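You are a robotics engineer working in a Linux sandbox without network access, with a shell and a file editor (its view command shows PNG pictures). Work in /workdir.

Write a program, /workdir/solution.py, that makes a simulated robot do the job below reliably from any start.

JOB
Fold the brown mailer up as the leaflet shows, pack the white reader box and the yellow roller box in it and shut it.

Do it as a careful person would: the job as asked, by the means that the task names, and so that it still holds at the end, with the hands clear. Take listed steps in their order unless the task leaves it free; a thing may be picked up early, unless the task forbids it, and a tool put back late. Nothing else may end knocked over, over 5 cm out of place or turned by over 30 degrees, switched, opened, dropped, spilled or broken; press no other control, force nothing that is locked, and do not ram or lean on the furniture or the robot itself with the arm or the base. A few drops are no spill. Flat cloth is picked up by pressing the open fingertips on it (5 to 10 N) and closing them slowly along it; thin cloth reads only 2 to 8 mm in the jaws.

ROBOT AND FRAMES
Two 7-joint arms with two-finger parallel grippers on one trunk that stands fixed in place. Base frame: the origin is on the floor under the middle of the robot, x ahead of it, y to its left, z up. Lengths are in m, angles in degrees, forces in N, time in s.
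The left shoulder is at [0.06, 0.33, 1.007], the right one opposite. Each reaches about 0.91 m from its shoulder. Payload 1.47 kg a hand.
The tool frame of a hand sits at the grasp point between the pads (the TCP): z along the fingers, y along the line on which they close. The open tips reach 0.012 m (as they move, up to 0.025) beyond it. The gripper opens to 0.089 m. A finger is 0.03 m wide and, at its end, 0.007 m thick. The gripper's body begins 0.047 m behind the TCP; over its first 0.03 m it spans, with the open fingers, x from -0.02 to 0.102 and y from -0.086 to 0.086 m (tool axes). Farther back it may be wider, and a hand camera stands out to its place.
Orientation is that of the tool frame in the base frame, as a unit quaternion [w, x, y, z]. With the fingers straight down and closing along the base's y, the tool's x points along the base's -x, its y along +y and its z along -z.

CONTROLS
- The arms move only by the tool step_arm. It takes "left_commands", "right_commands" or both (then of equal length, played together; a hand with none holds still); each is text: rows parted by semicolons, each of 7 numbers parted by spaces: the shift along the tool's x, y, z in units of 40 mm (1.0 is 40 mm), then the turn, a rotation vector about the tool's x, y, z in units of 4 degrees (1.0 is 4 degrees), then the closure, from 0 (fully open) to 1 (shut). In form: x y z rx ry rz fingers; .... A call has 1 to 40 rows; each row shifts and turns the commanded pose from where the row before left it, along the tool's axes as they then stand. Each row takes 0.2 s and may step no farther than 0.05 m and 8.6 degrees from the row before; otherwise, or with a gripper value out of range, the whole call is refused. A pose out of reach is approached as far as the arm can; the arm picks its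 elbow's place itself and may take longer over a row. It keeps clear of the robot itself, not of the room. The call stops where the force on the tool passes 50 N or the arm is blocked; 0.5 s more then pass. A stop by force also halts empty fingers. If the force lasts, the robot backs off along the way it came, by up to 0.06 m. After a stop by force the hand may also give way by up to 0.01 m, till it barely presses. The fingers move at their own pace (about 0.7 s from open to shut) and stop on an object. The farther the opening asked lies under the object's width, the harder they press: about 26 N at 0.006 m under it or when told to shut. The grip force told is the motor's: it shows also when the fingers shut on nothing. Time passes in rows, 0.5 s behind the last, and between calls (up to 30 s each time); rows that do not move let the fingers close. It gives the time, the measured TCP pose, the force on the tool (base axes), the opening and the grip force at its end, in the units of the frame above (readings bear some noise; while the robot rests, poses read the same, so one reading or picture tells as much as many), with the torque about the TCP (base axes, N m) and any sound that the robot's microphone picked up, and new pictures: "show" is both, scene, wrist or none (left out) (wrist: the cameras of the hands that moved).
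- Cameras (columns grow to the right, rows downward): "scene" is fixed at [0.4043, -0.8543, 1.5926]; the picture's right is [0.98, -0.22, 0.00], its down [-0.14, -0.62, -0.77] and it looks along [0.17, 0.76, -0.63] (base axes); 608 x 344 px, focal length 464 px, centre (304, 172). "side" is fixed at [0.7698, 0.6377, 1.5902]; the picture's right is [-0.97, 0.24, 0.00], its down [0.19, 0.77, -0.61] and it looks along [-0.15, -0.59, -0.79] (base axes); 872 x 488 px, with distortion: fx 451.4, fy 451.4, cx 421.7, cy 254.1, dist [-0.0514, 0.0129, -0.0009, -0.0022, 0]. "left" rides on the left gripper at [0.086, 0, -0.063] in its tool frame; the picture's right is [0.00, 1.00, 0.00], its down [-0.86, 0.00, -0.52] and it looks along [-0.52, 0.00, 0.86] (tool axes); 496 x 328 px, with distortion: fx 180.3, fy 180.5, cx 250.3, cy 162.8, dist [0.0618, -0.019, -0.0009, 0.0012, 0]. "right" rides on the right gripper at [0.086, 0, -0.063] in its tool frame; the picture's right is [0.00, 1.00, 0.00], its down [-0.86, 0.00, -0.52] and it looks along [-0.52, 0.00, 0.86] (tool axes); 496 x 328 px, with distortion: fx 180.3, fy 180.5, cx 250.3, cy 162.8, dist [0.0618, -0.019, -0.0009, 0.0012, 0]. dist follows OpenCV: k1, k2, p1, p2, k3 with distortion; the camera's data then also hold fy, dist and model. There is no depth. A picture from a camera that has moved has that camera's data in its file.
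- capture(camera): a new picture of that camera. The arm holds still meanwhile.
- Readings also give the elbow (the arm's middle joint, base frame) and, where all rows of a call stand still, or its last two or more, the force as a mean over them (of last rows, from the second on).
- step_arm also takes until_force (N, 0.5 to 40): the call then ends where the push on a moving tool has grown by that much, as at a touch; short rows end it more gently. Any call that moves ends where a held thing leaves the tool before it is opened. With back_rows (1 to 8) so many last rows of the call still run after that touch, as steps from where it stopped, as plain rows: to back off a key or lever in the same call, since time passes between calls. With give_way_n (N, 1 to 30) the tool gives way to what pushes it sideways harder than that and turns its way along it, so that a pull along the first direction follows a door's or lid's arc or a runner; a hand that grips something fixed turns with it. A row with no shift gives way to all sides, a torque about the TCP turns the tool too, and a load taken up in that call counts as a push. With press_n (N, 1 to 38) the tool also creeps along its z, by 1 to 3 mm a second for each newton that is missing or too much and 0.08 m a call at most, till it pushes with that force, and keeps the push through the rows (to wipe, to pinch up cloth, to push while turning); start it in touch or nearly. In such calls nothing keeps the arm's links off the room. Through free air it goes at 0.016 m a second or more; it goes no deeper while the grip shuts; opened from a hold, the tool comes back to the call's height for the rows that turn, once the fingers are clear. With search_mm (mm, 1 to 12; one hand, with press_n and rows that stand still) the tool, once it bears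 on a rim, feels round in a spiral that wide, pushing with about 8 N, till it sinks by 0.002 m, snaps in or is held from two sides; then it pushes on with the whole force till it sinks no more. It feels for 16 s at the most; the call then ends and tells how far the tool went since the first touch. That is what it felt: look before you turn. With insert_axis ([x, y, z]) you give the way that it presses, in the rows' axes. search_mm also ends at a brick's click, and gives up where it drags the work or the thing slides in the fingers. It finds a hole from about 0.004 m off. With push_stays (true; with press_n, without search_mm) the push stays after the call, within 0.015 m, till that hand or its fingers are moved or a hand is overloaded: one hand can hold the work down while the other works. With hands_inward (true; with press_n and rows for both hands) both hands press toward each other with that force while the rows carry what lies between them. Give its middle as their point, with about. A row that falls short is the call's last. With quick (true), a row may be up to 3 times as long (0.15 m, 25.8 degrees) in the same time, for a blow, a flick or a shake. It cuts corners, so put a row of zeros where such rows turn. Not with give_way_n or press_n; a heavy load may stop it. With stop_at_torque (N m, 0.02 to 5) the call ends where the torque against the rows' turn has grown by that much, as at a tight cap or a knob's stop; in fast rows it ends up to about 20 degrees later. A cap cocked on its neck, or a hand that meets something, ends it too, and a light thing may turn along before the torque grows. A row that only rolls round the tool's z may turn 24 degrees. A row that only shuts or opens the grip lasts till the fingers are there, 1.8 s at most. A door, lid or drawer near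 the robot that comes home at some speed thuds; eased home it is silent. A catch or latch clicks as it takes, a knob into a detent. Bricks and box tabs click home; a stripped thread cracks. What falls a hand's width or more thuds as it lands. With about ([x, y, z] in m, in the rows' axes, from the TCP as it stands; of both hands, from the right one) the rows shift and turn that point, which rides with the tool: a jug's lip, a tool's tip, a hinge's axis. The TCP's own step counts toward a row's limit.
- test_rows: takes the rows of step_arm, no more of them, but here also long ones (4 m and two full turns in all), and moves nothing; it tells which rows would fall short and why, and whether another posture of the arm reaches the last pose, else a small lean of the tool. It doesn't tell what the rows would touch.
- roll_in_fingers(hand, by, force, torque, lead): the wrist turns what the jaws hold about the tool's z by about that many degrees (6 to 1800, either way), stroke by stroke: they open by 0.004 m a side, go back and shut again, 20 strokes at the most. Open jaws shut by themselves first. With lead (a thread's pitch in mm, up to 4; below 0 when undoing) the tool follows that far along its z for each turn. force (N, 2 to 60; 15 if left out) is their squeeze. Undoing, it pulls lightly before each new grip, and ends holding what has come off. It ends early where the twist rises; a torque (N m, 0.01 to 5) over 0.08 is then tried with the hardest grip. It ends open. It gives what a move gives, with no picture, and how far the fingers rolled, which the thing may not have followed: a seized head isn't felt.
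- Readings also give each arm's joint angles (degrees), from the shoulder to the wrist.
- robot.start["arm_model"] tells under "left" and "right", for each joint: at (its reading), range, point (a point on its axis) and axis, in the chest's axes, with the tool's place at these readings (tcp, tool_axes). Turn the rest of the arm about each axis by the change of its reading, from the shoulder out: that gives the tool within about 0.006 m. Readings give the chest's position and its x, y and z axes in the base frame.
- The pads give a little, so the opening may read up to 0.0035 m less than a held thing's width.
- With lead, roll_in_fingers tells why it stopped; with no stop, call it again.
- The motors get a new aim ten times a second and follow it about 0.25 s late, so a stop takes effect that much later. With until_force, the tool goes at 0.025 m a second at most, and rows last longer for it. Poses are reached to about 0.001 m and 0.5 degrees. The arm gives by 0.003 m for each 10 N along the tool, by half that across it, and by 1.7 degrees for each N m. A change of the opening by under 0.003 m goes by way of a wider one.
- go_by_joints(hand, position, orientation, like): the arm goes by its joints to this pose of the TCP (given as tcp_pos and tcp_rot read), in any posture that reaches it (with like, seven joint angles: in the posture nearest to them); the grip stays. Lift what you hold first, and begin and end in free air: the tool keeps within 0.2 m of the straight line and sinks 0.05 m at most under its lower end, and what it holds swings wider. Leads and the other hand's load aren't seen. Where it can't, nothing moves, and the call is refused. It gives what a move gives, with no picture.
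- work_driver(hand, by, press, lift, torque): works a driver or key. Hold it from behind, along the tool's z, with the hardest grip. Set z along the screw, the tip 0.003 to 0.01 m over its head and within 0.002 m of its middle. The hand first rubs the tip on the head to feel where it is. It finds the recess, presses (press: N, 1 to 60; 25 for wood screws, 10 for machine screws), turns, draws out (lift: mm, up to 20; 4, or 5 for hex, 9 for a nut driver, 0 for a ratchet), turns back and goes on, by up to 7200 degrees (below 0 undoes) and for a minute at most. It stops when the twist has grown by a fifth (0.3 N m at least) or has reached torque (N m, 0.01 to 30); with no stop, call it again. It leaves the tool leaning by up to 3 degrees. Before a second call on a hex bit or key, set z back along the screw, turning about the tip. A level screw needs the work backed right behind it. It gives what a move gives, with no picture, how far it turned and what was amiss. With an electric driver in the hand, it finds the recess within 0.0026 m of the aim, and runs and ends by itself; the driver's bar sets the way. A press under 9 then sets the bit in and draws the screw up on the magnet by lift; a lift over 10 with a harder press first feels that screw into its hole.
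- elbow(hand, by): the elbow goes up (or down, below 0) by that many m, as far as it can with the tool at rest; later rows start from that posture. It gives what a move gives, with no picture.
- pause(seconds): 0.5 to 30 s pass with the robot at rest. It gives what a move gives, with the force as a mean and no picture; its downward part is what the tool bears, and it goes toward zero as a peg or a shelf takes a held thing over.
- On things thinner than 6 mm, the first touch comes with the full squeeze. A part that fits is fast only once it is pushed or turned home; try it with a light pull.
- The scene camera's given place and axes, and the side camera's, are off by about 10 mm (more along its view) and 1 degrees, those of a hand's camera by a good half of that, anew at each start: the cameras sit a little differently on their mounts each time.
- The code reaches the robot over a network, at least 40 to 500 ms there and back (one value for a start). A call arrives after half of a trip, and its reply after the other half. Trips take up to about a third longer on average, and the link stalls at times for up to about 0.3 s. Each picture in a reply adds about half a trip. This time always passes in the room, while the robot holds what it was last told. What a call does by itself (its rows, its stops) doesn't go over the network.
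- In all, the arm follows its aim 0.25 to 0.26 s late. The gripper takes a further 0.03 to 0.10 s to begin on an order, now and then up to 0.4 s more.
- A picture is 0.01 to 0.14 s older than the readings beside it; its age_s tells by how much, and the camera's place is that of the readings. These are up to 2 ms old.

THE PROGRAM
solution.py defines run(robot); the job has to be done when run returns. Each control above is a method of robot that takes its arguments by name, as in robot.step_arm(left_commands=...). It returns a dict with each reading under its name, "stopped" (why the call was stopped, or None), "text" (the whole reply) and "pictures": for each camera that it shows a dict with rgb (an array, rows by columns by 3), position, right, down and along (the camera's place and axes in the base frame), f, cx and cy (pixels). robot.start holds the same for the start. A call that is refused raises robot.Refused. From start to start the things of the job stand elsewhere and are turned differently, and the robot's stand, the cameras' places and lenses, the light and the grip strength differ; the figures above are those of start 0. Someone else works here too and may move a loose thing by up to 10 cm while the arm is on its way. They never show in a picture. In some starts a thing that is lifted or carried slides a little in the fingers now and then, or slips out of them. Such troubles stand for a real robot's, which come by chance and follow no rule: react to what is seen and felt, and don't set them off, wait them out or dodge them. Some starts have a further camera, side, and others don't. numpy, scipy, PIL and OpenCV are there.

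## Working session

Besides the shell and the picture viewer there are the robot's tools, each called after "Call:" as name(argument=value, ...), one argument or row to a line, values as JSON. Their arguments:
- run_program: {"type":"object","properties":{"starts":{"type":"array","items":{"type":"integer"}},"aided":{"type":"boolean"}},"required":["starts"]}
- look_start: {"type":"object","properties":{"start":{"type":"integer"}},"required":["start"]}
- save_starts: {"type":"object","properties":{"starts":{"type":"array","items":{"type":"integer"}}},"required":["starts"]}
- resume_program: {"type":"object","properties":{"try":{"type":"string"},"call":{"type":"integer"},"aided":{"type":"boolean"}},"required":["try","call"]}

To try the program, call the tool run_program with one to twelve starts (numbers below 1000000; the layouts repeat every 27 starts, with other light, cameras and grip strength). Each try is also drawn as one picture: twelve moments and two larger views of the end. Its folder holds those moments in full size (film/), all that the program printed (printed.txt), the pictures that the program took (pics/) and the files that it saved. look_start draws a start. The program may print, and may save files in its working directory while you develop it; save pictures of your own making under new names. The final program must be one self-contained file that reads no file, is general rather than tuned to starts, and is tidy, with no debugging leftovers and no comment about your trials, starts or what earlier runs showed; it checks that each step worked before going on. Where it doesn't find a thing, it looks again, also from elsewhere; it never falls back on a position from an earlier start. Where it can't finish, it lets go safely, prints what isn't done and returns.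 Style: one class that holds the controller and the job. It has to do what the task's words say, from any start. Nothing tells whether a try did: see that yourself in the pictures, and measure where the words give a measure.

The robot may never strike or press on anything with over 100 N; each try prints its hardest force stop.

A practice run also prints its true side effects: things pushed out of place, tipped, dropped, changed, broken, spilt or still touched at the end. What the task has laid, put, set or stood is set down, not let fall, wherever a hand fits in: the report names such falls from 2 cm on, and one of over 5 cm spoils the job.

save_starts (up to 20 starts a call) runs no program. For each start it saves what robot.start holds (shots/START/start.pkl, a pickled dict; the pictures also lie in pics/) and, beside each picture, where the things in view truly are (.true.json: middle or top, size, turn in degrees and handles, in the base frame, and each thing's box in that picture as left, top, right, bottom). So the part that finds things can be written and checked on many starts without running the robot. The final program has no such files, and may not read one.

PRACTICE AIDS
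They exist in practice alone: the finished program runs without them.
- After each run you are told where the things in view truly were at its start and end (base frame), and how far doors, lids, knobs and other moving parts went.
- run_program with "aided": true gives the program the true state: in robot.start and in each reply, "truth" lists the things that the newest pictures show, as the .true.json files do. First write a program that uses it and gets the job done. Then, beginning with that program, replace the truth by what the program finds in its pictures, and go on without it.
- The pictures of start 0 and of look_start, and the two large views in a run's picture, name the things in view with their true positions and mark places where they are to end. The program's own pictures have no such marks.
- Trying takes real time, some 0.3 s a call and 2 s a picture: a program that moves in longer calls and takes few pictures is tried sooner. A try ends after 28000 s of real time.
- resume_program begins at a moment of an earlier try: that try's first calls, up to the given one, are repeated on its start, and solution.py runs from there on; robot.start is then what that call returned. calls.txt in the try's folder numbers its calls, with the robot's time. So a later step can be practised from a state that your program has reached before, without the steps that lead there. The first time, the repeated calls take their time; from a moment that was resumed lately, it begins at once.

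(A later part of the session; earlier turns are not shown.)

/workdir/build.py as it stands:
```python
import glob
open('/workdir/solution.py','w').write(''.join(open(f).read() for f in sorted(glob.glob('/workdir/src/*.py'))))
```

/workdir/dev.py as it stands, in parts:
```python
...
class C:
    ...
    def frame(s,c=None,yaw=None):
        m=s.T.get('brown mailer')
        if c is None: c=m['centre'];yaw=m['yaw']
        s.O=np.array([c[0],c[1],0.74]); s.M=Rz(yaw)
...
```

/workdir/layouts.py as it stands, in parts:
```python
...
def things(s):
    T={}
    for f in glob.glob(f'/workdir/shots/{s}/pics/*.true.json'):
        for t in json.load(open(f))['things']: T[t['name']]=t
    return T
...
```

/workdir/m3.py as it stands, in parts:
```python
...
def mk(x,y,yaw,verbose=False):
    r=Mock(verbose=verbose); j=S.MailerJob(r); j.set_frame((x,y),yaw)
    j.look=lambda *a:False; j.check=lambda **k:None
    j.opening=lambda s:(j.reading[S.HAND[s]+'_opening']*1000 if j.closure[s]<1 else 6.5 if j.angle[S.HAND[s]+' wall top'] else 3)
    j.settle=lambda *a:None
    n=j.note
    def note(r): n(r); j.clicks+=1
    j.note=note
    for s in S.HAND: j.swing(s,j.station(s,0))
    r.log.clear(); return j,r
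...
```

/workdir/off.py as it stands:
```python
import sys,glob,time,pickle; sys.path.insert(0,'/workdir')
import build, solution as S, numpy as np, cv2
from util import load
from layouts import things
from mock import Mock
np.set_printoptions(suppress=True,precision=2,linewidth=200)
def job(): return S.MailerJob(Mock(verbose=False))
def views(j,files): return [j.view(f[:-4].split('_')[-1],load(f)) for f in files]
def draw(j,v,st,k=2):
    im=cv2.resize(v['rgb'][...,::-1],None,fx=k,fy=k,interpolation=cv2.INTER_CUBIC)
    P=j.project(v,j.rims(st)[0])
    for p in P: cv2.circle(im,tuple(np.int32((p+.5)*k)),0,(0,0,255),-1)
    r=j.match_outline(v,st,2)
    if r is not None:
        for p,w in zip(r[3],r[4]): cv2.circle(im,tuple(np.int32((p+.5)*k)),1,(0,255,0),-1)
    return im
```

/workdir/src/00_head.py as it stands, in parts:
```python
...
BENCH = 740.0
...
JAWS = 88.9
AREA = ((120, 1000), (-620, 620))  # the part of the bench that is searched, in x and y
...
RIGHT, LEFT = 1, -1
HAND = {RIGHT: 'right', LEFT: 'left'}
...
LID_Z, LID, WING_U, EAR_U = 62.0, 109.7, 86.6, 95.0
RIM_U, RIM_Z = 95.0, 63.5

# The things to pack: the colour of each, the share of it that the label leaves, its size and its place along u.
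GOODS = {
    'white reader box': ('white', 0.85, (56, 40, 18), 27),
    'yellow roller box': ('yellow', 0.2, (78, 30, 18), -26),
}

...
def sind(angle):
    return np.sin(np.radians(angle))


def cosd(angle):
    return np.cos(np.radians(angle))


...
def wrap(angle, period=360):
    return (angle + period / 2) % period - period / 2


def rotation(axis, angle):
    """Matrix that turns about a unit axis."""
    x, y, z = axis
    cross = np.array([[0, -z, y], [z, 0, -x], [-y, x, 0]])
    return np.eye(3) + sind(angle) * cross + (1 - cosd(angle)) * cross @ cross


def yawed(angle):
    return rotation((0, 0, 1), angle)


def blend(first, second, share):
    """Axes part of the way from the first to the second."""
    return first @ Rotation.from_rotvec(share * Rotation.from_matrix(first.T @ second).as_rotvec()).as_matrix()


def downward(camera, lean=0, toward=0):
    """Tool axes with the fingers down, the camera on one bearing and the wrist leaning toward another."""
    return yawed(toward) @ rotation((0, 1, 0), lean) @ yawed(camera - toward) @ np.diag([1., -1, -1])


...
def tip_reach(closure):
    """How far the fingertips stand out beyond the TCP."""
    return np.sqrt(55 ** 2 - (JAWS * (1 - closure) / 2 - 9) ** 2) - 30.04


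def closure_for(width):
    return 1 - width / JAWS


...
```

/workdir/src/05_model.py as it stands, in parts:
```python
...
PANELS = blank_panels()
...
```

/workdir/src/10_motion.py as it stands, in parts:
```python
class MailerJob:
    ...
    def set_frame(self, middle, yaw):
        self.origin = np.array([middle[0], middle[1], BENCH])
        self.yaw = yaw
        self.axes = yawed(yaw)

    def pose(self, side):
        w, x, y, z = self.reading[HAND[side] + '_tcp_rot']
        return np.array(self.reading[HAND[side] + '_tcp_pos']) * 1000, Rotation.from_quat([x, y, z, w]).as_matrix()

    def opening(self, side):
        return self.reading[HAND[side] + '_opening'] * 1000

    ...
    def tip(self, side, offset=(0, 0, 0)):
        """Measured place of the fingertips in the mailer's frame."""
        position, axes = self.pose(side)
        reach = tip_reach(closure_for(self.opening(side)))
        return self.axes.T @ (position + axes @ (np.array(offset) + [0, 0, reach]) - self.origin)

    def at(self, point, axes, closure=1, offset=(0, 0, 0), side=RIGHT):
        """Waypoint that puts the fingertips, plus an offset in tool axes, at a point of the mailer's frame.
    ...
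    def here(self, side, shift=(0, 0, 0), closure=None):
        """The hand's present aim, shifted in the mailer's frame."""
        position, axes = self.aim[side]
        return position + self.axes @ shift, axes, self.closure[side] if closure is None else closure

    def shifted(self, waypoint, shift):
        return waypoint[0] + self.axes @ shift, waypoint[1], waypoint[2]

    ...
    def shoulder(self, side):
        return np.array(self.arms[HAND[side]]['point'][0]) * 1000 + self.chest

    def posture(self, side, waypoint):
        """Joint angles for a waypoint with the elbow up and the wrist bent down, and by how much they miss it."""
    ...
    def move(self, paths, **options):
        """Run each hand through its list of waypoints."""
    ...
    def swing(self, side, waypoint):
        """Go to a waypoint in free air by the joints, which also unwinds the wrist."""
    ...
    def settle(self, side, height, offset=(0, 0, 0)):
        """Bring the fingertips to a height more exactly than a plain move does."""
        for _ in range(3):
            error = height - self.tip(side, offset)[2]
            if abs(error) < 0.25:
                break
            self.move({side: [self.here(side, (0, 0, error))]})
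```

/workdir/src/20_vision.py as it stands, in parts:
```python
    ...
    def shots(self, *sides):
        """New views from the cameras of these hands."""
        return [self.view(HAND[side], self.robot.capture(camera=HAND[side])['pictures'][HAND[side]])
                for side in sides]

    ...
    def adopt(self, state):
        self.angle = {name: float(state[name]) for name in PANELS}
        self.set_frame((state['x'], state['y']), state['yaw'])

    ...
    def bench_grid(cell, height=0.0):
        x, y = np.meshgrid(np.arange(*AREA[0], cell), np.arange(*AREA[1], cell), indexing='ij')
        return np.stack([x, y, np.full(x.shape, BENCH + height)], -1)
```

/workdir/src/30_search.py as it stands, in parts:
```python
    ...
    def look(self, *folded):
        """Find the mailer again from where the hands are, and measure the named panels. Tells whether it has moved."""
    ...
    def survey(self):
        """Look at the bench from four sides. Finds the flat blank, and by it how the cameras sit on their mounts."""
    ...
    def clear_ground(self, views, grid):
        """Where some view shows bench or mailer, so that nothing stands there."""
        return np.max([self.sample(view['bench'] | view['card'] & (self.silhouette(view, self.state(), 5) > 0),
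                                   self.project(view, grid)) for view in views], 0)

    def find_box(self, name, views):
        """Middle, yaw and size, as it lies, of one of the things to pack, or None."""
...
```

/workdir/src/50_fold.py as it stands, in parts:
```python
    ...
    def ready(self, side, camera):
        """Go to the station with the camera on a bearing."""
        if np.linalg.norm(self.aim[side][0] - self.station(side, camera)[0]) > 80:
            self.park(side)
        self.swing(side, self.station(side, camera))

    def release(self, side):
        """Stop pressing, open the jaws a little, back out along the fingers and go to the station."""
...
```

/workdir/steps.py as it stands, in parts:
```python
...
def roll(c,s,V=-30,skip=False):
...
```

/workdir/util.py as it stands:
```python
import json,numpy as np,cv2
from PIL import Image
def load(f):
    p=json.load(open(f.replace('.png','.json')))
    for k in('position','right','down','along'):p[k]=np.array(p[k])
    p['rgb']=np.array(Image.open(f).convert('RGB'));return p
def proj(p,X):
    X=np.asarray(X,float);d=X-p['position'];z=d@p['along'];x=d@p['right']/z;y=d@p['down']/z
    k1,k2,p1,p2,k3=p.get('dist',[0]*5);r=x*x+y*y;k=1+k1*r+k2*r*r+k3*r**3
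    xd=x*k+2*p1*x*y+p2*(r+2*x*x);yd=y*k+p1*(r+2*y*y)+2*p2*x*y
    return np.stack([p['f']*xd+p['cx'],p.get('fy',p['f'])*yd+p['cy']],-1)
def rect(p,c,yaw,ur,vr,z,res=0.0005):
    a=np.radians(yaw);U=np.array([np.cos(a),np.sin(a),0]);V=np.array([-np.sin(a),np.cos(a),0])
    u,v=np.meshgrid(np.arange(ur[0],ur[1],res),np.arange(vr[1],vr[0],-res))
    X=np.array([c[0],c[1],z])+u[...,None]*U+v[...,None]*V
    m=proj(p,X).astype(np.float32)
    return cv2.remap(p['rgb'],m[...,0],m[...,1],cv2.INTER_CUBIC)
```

```bash
cd /workdir && sed -i "s/6.5 if j.angle\[S.HAND\[s\]+' wall top'\] else 3/9 if sys._getframe(1).f_code.co_name in('latch','hold_side_wall') else 3/" m3.py && wc -l src/* && time python m3.py 461 58 -91 v | awk '{$1=$1};1' | cut -c1-150 | awk '/IKERR/ || $6+0<12 || /^\(/'
```

```text
  109 src/00_head.py
   44 src/05_model.py
  210 src/10_motion.py
  193 src/20_vision.py
   92 src/30_search.py
  357 src/50_fold.py
  103 src/70_shut.py
 1108 total
1 t 4 hands 99 arms 265 bodyz 207 207 minx 324 319 [ 27 -10 0 129 0 61 118]
2 t 8 hands 99 arms 306 bodyz 207 207 minx 302 319 [ 11 -17 0 135 0 62 100]
((461.0, 58.0, -91.0), 428, ['X145@fold_front_wall', 'X213@fold_ears'])
real	0m7.475s
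user	0m7.556s
sys	0m0.080s
```

```bash
cd /workdir && cat > /tmp/t.py <<'E'
import sys; sys.path.insert(0,'/workdir')
from m3 import *
from multiprocessing import Pool
A=[(x,y,w) for x in(460,520,580) for y in(-80,-20,50,120) for w in(-102,-90,-78)]
with Pool(2) as p:
    for a,t,o in p.imap(go,A): print(a,*[k for k in o if k[0]!='X'])
E
OMP_NUM_THREADS=1 OPENBLAS_NUM_THREADS=1 python /tmp/t.py
```

```text
(460, -80, -102)
(460, -80, -90)
(460, -80, -78) IK3@hold_front_wall:698 IK2@fold_ear:831 IK3@hold_front_wall:698 IK59@leave_ears:894 IK25@park:662 IK11@hold_side_wall:711 C-29@hold_side_wall:711 IK11@hold_side_wall:711
(460, -20, -102) IK2@hold_front_wall:698 IK2@raise_side:878
(460, -20, -90)
(460, -20, -78) IK4@hold_front_wall:698 IK2@fold_ear:831 IK4@hold_front_wall:698 IK7@park:662 IK7@park:662 IK7@park:662 IK5@ready:668 IK7@park:662
(460, 50, -102) IK2@fold_ear:831 IK4@hold_front_wall:698 IK2@raise_side:878 IK1@release:676 IK75@hold_ears:932 IK74@leave_ears:894 IK15@hold_side_wall:711 C-6@hold_side_wall:715
(460, 50, -90)
(460, 50, -78)
(460, 120, -102) C-8@start_back_crease:744 IK2@fold_ear:831 IK3@hold_front_wall:698 IK1@raise_side:878 IK35@hold_ears:932 IK34@leave_ears:894 IK49@hold_side_wall:715 IK39@release:676 IK1@shut_lid:1097
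(460, 120, -90) IK6@park:662 IK6@park:662
(460, 120, -78) IK11@fold_back_wall:801
(520, -80, -102) IK360@park:662 IK2@fold_wing:1049
(520, -80, -90) IK381@park:662
(520, -80, -78) IK49@fold_back_wall:798 IK36@square_walls:903 IK39@park:662 IK67@release:676 IK391@park:662 IK65@hold_side_wall:711 IK67@release:676
(520, -20, -102) IK6@fold_wing:1049
(520, -20, -90)
(520, -20, -78) IK371@fold_back_wall:806 IK14@park:662 IK14@park:662 IK14@park:662 IK401@park:662 IK14@ready:668 IK14@park:662
(520, 50, -102) IK56@hold_ears:930 IK26@park:662 IK82@hold_side_wall:711 IK84@release:676
(520, 50, -90)
(520, 50, -78) IK367@fold_back_wall:801 IK409@park:662
(520, 120, -102) C-12@start_back_crease:744 IK23@hold_ears:930 IK56@park:662 IK30@hold_side_wall:711 IK35@fold_wing:1049
(520, 120, -90) IK8@ready:668 IK11@park:662 IK8@ready:668 IK11@park:662
(520, 120, -78) IK414@fold_back_wall:801 IK2@fold_wing:1049
(580, -80, -102) IK328@park:662 C5@start_back_crease:744 IK62@fold_wing:1049
(580, -80, -90) IK59@hold_flat:684 IK373@fold_back_wall:806 IK2@fold_wing:1049
(580, -80, -78) IK369@park:662 IK98@fold_back_wall:798 IK18@square_walls:903 IK26@park:662 IK35@release:676 IK402@fold_wing:1049 IK33@hold_side_wall:711 IK35@release:676
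(580, -20, -102) IK47@hold_flat:684 C-1@start_back_crease:744 IK1@ready:668 IK4@park:662 IK1@ready:668 IK65@fold_wing:1049
(580, -20, -90) IK362@park:662 IK391@fold_back_wall:806
(580, -20, -78) IK17@hold_flat:684 IK338@fold_back_wall:806 IK23@square_walls:903 IK14@park:662 IK29@hold_side_wall:711 IK69@fold_wing:1049 IK29@hold_side_wall:711 IK10@release:676
(580, 50, -102) IK22@hold_flat:684 C7@start_back_crease:744 IK33@hold_ears:930 IK20@park:662 IK30@hold_side_wall:711 IK76@fold_wing:1049
(580, 50, -90) IK9@hold_flat:684 IK46@fold_back_wall:801
(580, 50, -78) IK97@fold_back_wall:801 IK63@fold_wing:1049
(580, 120, -102) C-14@start_back_crease:744 IK11@hold_ears:930 IK28@park:662 IK17@hold_side_wall:711 IK85@fold_wing:1049
(580, 120, -90) IK57@fold_back_wall:801 IK12@ready:668 IK13@park:662 IK12@ready:668 IK20@fold_wing:1049
(580, 120, -78) IK117@fold_back_wall:801 IK63@fold_wing:1049
```

```bash
cd /workdir && cat > src/40_slide.py <<'E'

    # ---------------------------------------------------------------- placing the blank

    def map_bench(self, views):
        """Cells of 5 mm on which something stands, and the x of the bench's front edge."""
        grid = self.bench_grid(5)
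        clear = ndimage.binary_closing(self.clear_ground(views, grid) > 0.5, np.ones((2, 2)))
        labels, _ = ndimage.label(clear)
        clear = labels == np.argmax(np.bincount(labels[clear]))
        edge = np.median(grid[clear.argmax(0), 0, 0][np.abs(grid[0, :, 1]) < 400])
        return ~clear & (grid[..., 0] > edge + 15), edge

    @staticmethod
    def footprint(yaw, extra=()):
        """Cells of 5 mm that the turned blank covers, with further outlines."""
        shape = np.zeros((131, 131), np.uint8)
        for outline in [panel[3] for panel in PANELS.values()] + list(extra):
            corners = np.array(outline) @ yawed(yaw)[:2, :2].T / 5 + 65
            cv2.fillPoly(shape, [np.int32(np.round(corners[:, ::-1]))], 1)
        return shape.astype(np.float32)

    def plan_route(self, blocked, edge):
        """Poses along which the blank slides, clear of other things, to where both arms can fold it."""
        yaws = self.yaw - wrap(self.yaw + 90, 4) + np.arange(0, 360, 4)
        near = cv2.GaussianBlur(blocked.astype(np.float32), (0, 0), 1.2)
        crowding, cramped = (np.array([cv2.filter2D(near, -1, self.footprint(yaw, extra))[::2, ::2] for yaw in yaws])
                             for extra in ((), ELBOW_ROOM))
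        yaw, x, y = np.meshgrid(yaws, np.arange(*AREA[0], 10), np.arange(*AREA[1], 10), indexing='ij')
        nearest_notch = x - NOTCH[1] * sind(yaw) - NOTCH[0] * np.abs(cosd(yaw))
        toll = 1 + crowding + (np.maximum(edge + 70 - x, 0) + np.maximum(320 - nearest_notch, 0)) / 4
        awkward = (30 * np.maximum(np.abs(wrap(yaw + 90 - y / 12)) - 2, 0) + 15 * np.abs(wrap(yaw + 90))
                   + 5 * np.maximum(np.abs(y) - 40, 0) + 8 * np.maximum(np.abs(x - 480) - 20, 0))
        nodes = np.arange(toll.size).reshape(toll.shape)
        links = [(nodes, np.roll(nodes, 1, 0)), (nodes[:, 1:], nodes[:, :-1]), (nodes[..., 1:], nodes[..., :-1])]
        first, second = (np.concatenate([link[end].ravel() for link in links]) for end in (0, 1))
        graph = sparse.coo_matrix((2 * (toll.flat[first] + toll.flat[second]), (first, second)), (toll.size,) * 2)
        start = np.argmin(np.hypot(x - self.origin[0], y - self.origin[1]) + np.abs(wrap(yaw - self.yaw)))
        spent, before = dijkstra(graph, directed=False, indices=start, return_predecessors=True)
        path = [np.argmin(spent + (awkward + 25 * cramped + 80 * toll).ravel())]
        while path[0] != start:
            path.insert(0, before[path[0]])
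        route = np.c_[x.flat[path], y.flat[path], np.unwrap(yaw.flat[path], period=360)].astype(float)
        route[:, 2] += self.yaw - route[0, 2] - wrap(self.yaw - route[0, 2])
        route[0] = *self.origin[:2], self.yaw
        return ndimage.gaussian_filter1d(np.pad(route, ((2, 2), (0, 0)), 'edge'), 1, 0, mode='nearest')

    def swept(self, route):
        """Cells of 5 mm that the blank passes over on a route, and that the hands need at its end."""
        area = np.zeros(self.bench_grid(5).shape[:2], np.float32)
        for index, (x, y, yaw) in enumerate(route):
            shape = self.footprint(yaw, ELBOW_ROOM if index == len(route) - 1 else ())
            shift = np.array([[1, 0, (y - AREA[1][0]) / 5 - 65], [0, 1, (x - AREA[0][0]) / 5 - 65]])
            area = np.maximum(area, cv2.warpAffine(shape, shift, area.shape[::-1]))
        return area > 0.5

    def covered(self, box, margin):
        """Cells of 5 mm within a margin of a box."""
        local = (self.bench_grid(5) - box['middle']) @ yawed(box['yaw'])
        return (np.abs(local[..., :2]) < np.array(box['size'][:2]) / 2 + margin).all(-1)

    def in_notch(self, pose, notch, camera, out=0, z=0.4):
        """Waypoint with the shut fingers in the notch between an ear and a wing, for the blank at a pose."""
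        present = self.origin[:2], self.yaw
        self.set_frame(pose[:2], pose[2])
        waypoint = self.at((NOTCH[0] + out, NOTCH[1] + out / 3, z), downward(camera), side=notch)
        self.set_frame(*present)
        return waypoint

    def wrist_roll(self, side, waypoint):
        """Bearing of the hand's camera from the way out from its shoulder; the wrist ends near 175 either way."""
        outward, camera = waypoint[0] - self.shoulder(side), waypoint[1][:, 0]
        return wrap(np.degrees(np.arctan2(camera[1], camera[0]) - np.arctan2(outward[1], outward[0])))

    def slide(self, route):
        """Set a finger into the notch on each side of the blank and carry it along a route between them."""
        facing = RIGHT if sind(np.mean(route[:, 2])) < 0 else LEFT
        grips = {}
        for side in HAND:
            rolls = [abs(self.wrist_roll(side, self.in_notch(pose, side * facing, 0))) for pose in route]
            grips[side] = side * facing, 0 if max(rolls) < 160 else 180
            self.swing(side, self.in_notch(route[0], *grips[side], 40, 160))
        self.move({side: [self.in_notch(route[0], *grip, 9, 110)] for side, grip in grips.items()})
        if self.look():
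            raise RuntimeError('the blank has been moved')
        self.move({side: [self.in_notch(route[0], *grip, 9, z) for z in (70, 35, 15, 6, 1.5)]
                   for side, grip in grips.items()})
        for side in HAND:
            self.settle(side, 0.4)
            if self.tip(side)[2] > 1.5:
                raise RuntimeError('the %s finger missed its notch' % HAND[side])
        self.move({side: [self.in_notch(pose, *grip) for pose in route] for side, grip in grips.items()})
        self.move({side: [self.in_notch(route[-1], *grip, out, z) for out, z in ((8, 1), (9, 20), (9, 110), (40, 160))]
                   for side, grip in grips.items()})
        self.set_frame(route[-1][:2], route[-1][2])
        if self.look():
            raise RuntimeError('the blank did not follow the fingers')

    def place_blank(self):
        """Bring the blank square in front of the robot, after taking the things to pack out of its way."""
        views = self.survey()
        blocked, edge = self.map_bench(views)
        self.boxes = {name: self.find_box(name, views) for name in GOODS}
        found = {name: box for name, box in self.boxes.items() if box}
        fixed = blocked.copy()
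        for box in found.values():
            fixed &= ~self.covered(box, 12)
        route = self.plan_route(np.maximum(fixed, 0.15 * blocked), edge)
        self.taken = fixed | self.swept(route) | (self.bench_grid(5)[..., 0] < edge)
        for name, box in found.items():
            if (self.swept(route) & self.covered(box, 2)).any():
                self.set_aside(name)
        if np.abs((route[-1] - route[0]) / (12, 12, 3)).max() > 1:
            turned_about = np.flatnonzero(np.diff(sind(route[:, 2]) < 0))
            cut = turned_about[-1] + 1 if len(turned_about) else 0
            for leg in (route[:cut + 1], route[cut:]):
                if len(leg) > 1:
                    self.slide(leg)
E
cat > src/60_pack.py <<'E'

    # ---------------------------------------------------------------- packing

    def over_box(self, middle, camera, height, width=None, lean=0, tilt=0):
        """Waypoint over a point of the bench, all in the robot's frame. The wrist leans toward the camera and tilts across."""
        closure = 1 if width is None else closure_for(width)
        axes = yawed(camera) @ rotation((1, 0, 0), tilt) @ downward(0, lean, 0)
        return np.array([middle[0], middle[1], BENCH + height]) - axes[:, 2] * tip_reach(closure), axes, closure

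    def choose_grasp(self, box):
        """Hand, camera bearing, lean and tilt for taking a box across its width, in the way that it can be packed if possible."""
        nearer = RIGHT if box['middle'][1] < self.origin[1] else LEFT
        options = [(side, box['yaw'] + turn + skew, lean, tilt) for side in (nearer, -nearer)
                   for lean, tilt, skew in GRASPS for turn in (0, 180)]
        for side, camera, lean, tilt in options:
            waypoints = [self.over_box(box['middle'], camera, height, 50, lean, tilt) for height in (8, 70)]
            if abs(self.wrist_roll(side, waypoints[0])) < 168 and all(
                    self.posture(side, (position + (position - self.shoulder(side)) / 50, axes))[1] < 1
                    for position, axes, _ in waypoints):
                return side, camera, lean, tilt
        raise RuntimeError('the box is out of reach')

    def swivel(self, side, start, end, count):
        """Waypoints from one to another, with the wrist rolling the way that its range allows."""
        (first, first_roll), (last, last_roll) = ((np.degrees(np.arctan2(axes[1, 0], axes[0, 0])),
                                                   self.wrist_roll(side, (position, axes))) for position, axes, _ in (start, end))
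        turn = last_roll - first_roll + wrap(last - first - last_roll + first_roll)
        return [(start[0] + (end[0] - start[0]) * share,
                 yawed(turn * share) @ blend(start[1], yawed(-turn) @ end[1], share), end[2])
                for share in np.linspace(0, 1, count + 1)[1:]]

    def search_box(self, name):
        """Look for a box on both sides of the mailer and in it."""
        for places in (((230, 40), (230, 170)), ((330, -40), (330, 120))):
            views = []
            for side in HAND:
                self.ready(side, 0)
            for (u, v), camera in zip(places, (0, 90)):
                self.move({side: [self.at((u, v, 260), downward(camera), side=side)] for side in HAND})
                views += self.shots(RIGHT, LEFT)
            self.boxes[name] = self.find_box(name, views)
            if self.boxes[name]:
                return
        raise RuntimeError('the %s is not in sight' % name)

    def pick_up(self, name):
        """Look at a box from above, grip it and lift it. Gives the hand and the lean of the grip."""
        for _ in range(4):
            if not self.boxes[name]:
                self.search_box(name)
            expected = self.boxes[name]
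            side, camera, lean, tilt = self.choose_grasp(expected)
            above = self.over_box(expected['middle'], camera, 120, JAWS, min(lean, 10), tilt)
            if self.bearing_of_reach(side, above) > 690:
                above = self.over_box(expected['middle'], camera, 90, JAWS, lean, tilt)
            self.move({side: self.swivel(side, self.here(side), self.shifted(above, (0, 0, 0)), 6)})
            box = self.boxes[name] = self.find_box(name, self.shots(side))
            if not box or np.linalg.norm(box['middle'] - expected['middle']) > 20 or abs(wrap(box['yaw'] - expected['yaw'], 180)) > 15:
                continue
            camera += wrap(box['yaw'] - expected['yaw'], 180)
            width, depth = box['size'][1], max(box['size'][2] - 12, 4 + 15 * sind(abs(lean)) + 25 * sind(abs(tilt)))
            self.move({side: [self.over_box(box['middle'], camera, depth + rise, width + 26, lean, tilt) for rise in (60, 30, 12, 0)]
                       + [self.over_box(box['middle'], camera, depth, width + gap, lean, tilt) for gap in (12, 4, -7, -7)]})
            self.move({side: [self.here(side, (0, 0, rise)) for rise in (8, 24, 50)]})
            if abs(self.opening(side) - width) < 5:
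                return side, lean, depth
            self.boxes[name] = None
            self.release(side)
        raise RuntimeError('the %s could not be picked up' % name)
E
python - <<'E'
p='/workdir/src/00_head.py'; s=open(p).read()
s=s.replace('''RIM_U, RIM_Z = 95.0, 63.5
''','''RIM_U, RIM_Z = 95.0, 63.5
NOTCH = (119.0, 121.5)  # where a finger fits between a back ear and a wing

# Outlines beside the blank over which the fingers pass low while they fold it.
ELBOW_ROOM = (((-255, -35), (255, -35), (255, 15), (-255, 15)), ((-90, 200), (125, 200), (125, 250), (90, 292), (-90, 292)),
              ((-165, -125), (165, -125), (165, 105), (-165, 105)))
''')
open(p,'w').write(s)
E
cat > /tmp/t.py <<'E'
import sys; sys.path.insert(0,'/workdir')
from off import *
tiles=[]
for s in (1,2,5,13):
    j=job(); st,j.mount=pickle.load(open(f'/tmp/cal{s}.pkl','rb')); j.adopt(st)
    V=views(j,sorted(glob.glob(f'runs/042_start{s}/pics/00[4-9]_[lr]*.png'))); T=things(s); t=time.time()
    blocked,edge=j.map_bench(V); fixed=blocked.copy()
    for n in S.GOODS: fixed&=~j.covered(dict(middle=np.array(T[n]['centre'])*1000,yaw=T[n]['yaw'],size=S.GOODS[n][2]),12)
    r=j.plan_route(np.maximum(fixed,.15*blocked),edge); print(s,edge,r[0],r[-1],len(r),time.time()-t)
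    im=np.full(blocked.shape+(3,),255,np.uint8); im[j.swept(r)]=(200,220,255); im[j.swept(r[-1:])]=(100,170,230); im[blocked]=(0,200,0); im[fixed]=80; im[fixed&j.swept(r)]=(0,0,255); im[int((edge-120)/5)]=0
    tiles.append(cv2.resize(im[::-1,::-1],None,fx=2,fy=2,interpolation=0))
cv2.imwrite('v/b.png',np.vstack([np.hstack(tiles[:2]),np.hstack(tiles[2:])]))
E
python /tmp/t.py
```

```text
1 245.0 [ 382.79  -58.66 -111.36] [419.95 -40.   -90.  ] 16 2.233231782913208
2 395.0 [508.71 -12.9  -92.93] [500.   -10.   -90.02] 7 1.7185704708099365
5 300.0 [505.41  69.63 131.73] [400.    10.   269.98] 67 1.9977376461029053
13 295.0 [ 468.66   30.95 -120.77] [440.   -50.   -94.02] 23 2.0241730213165283
```

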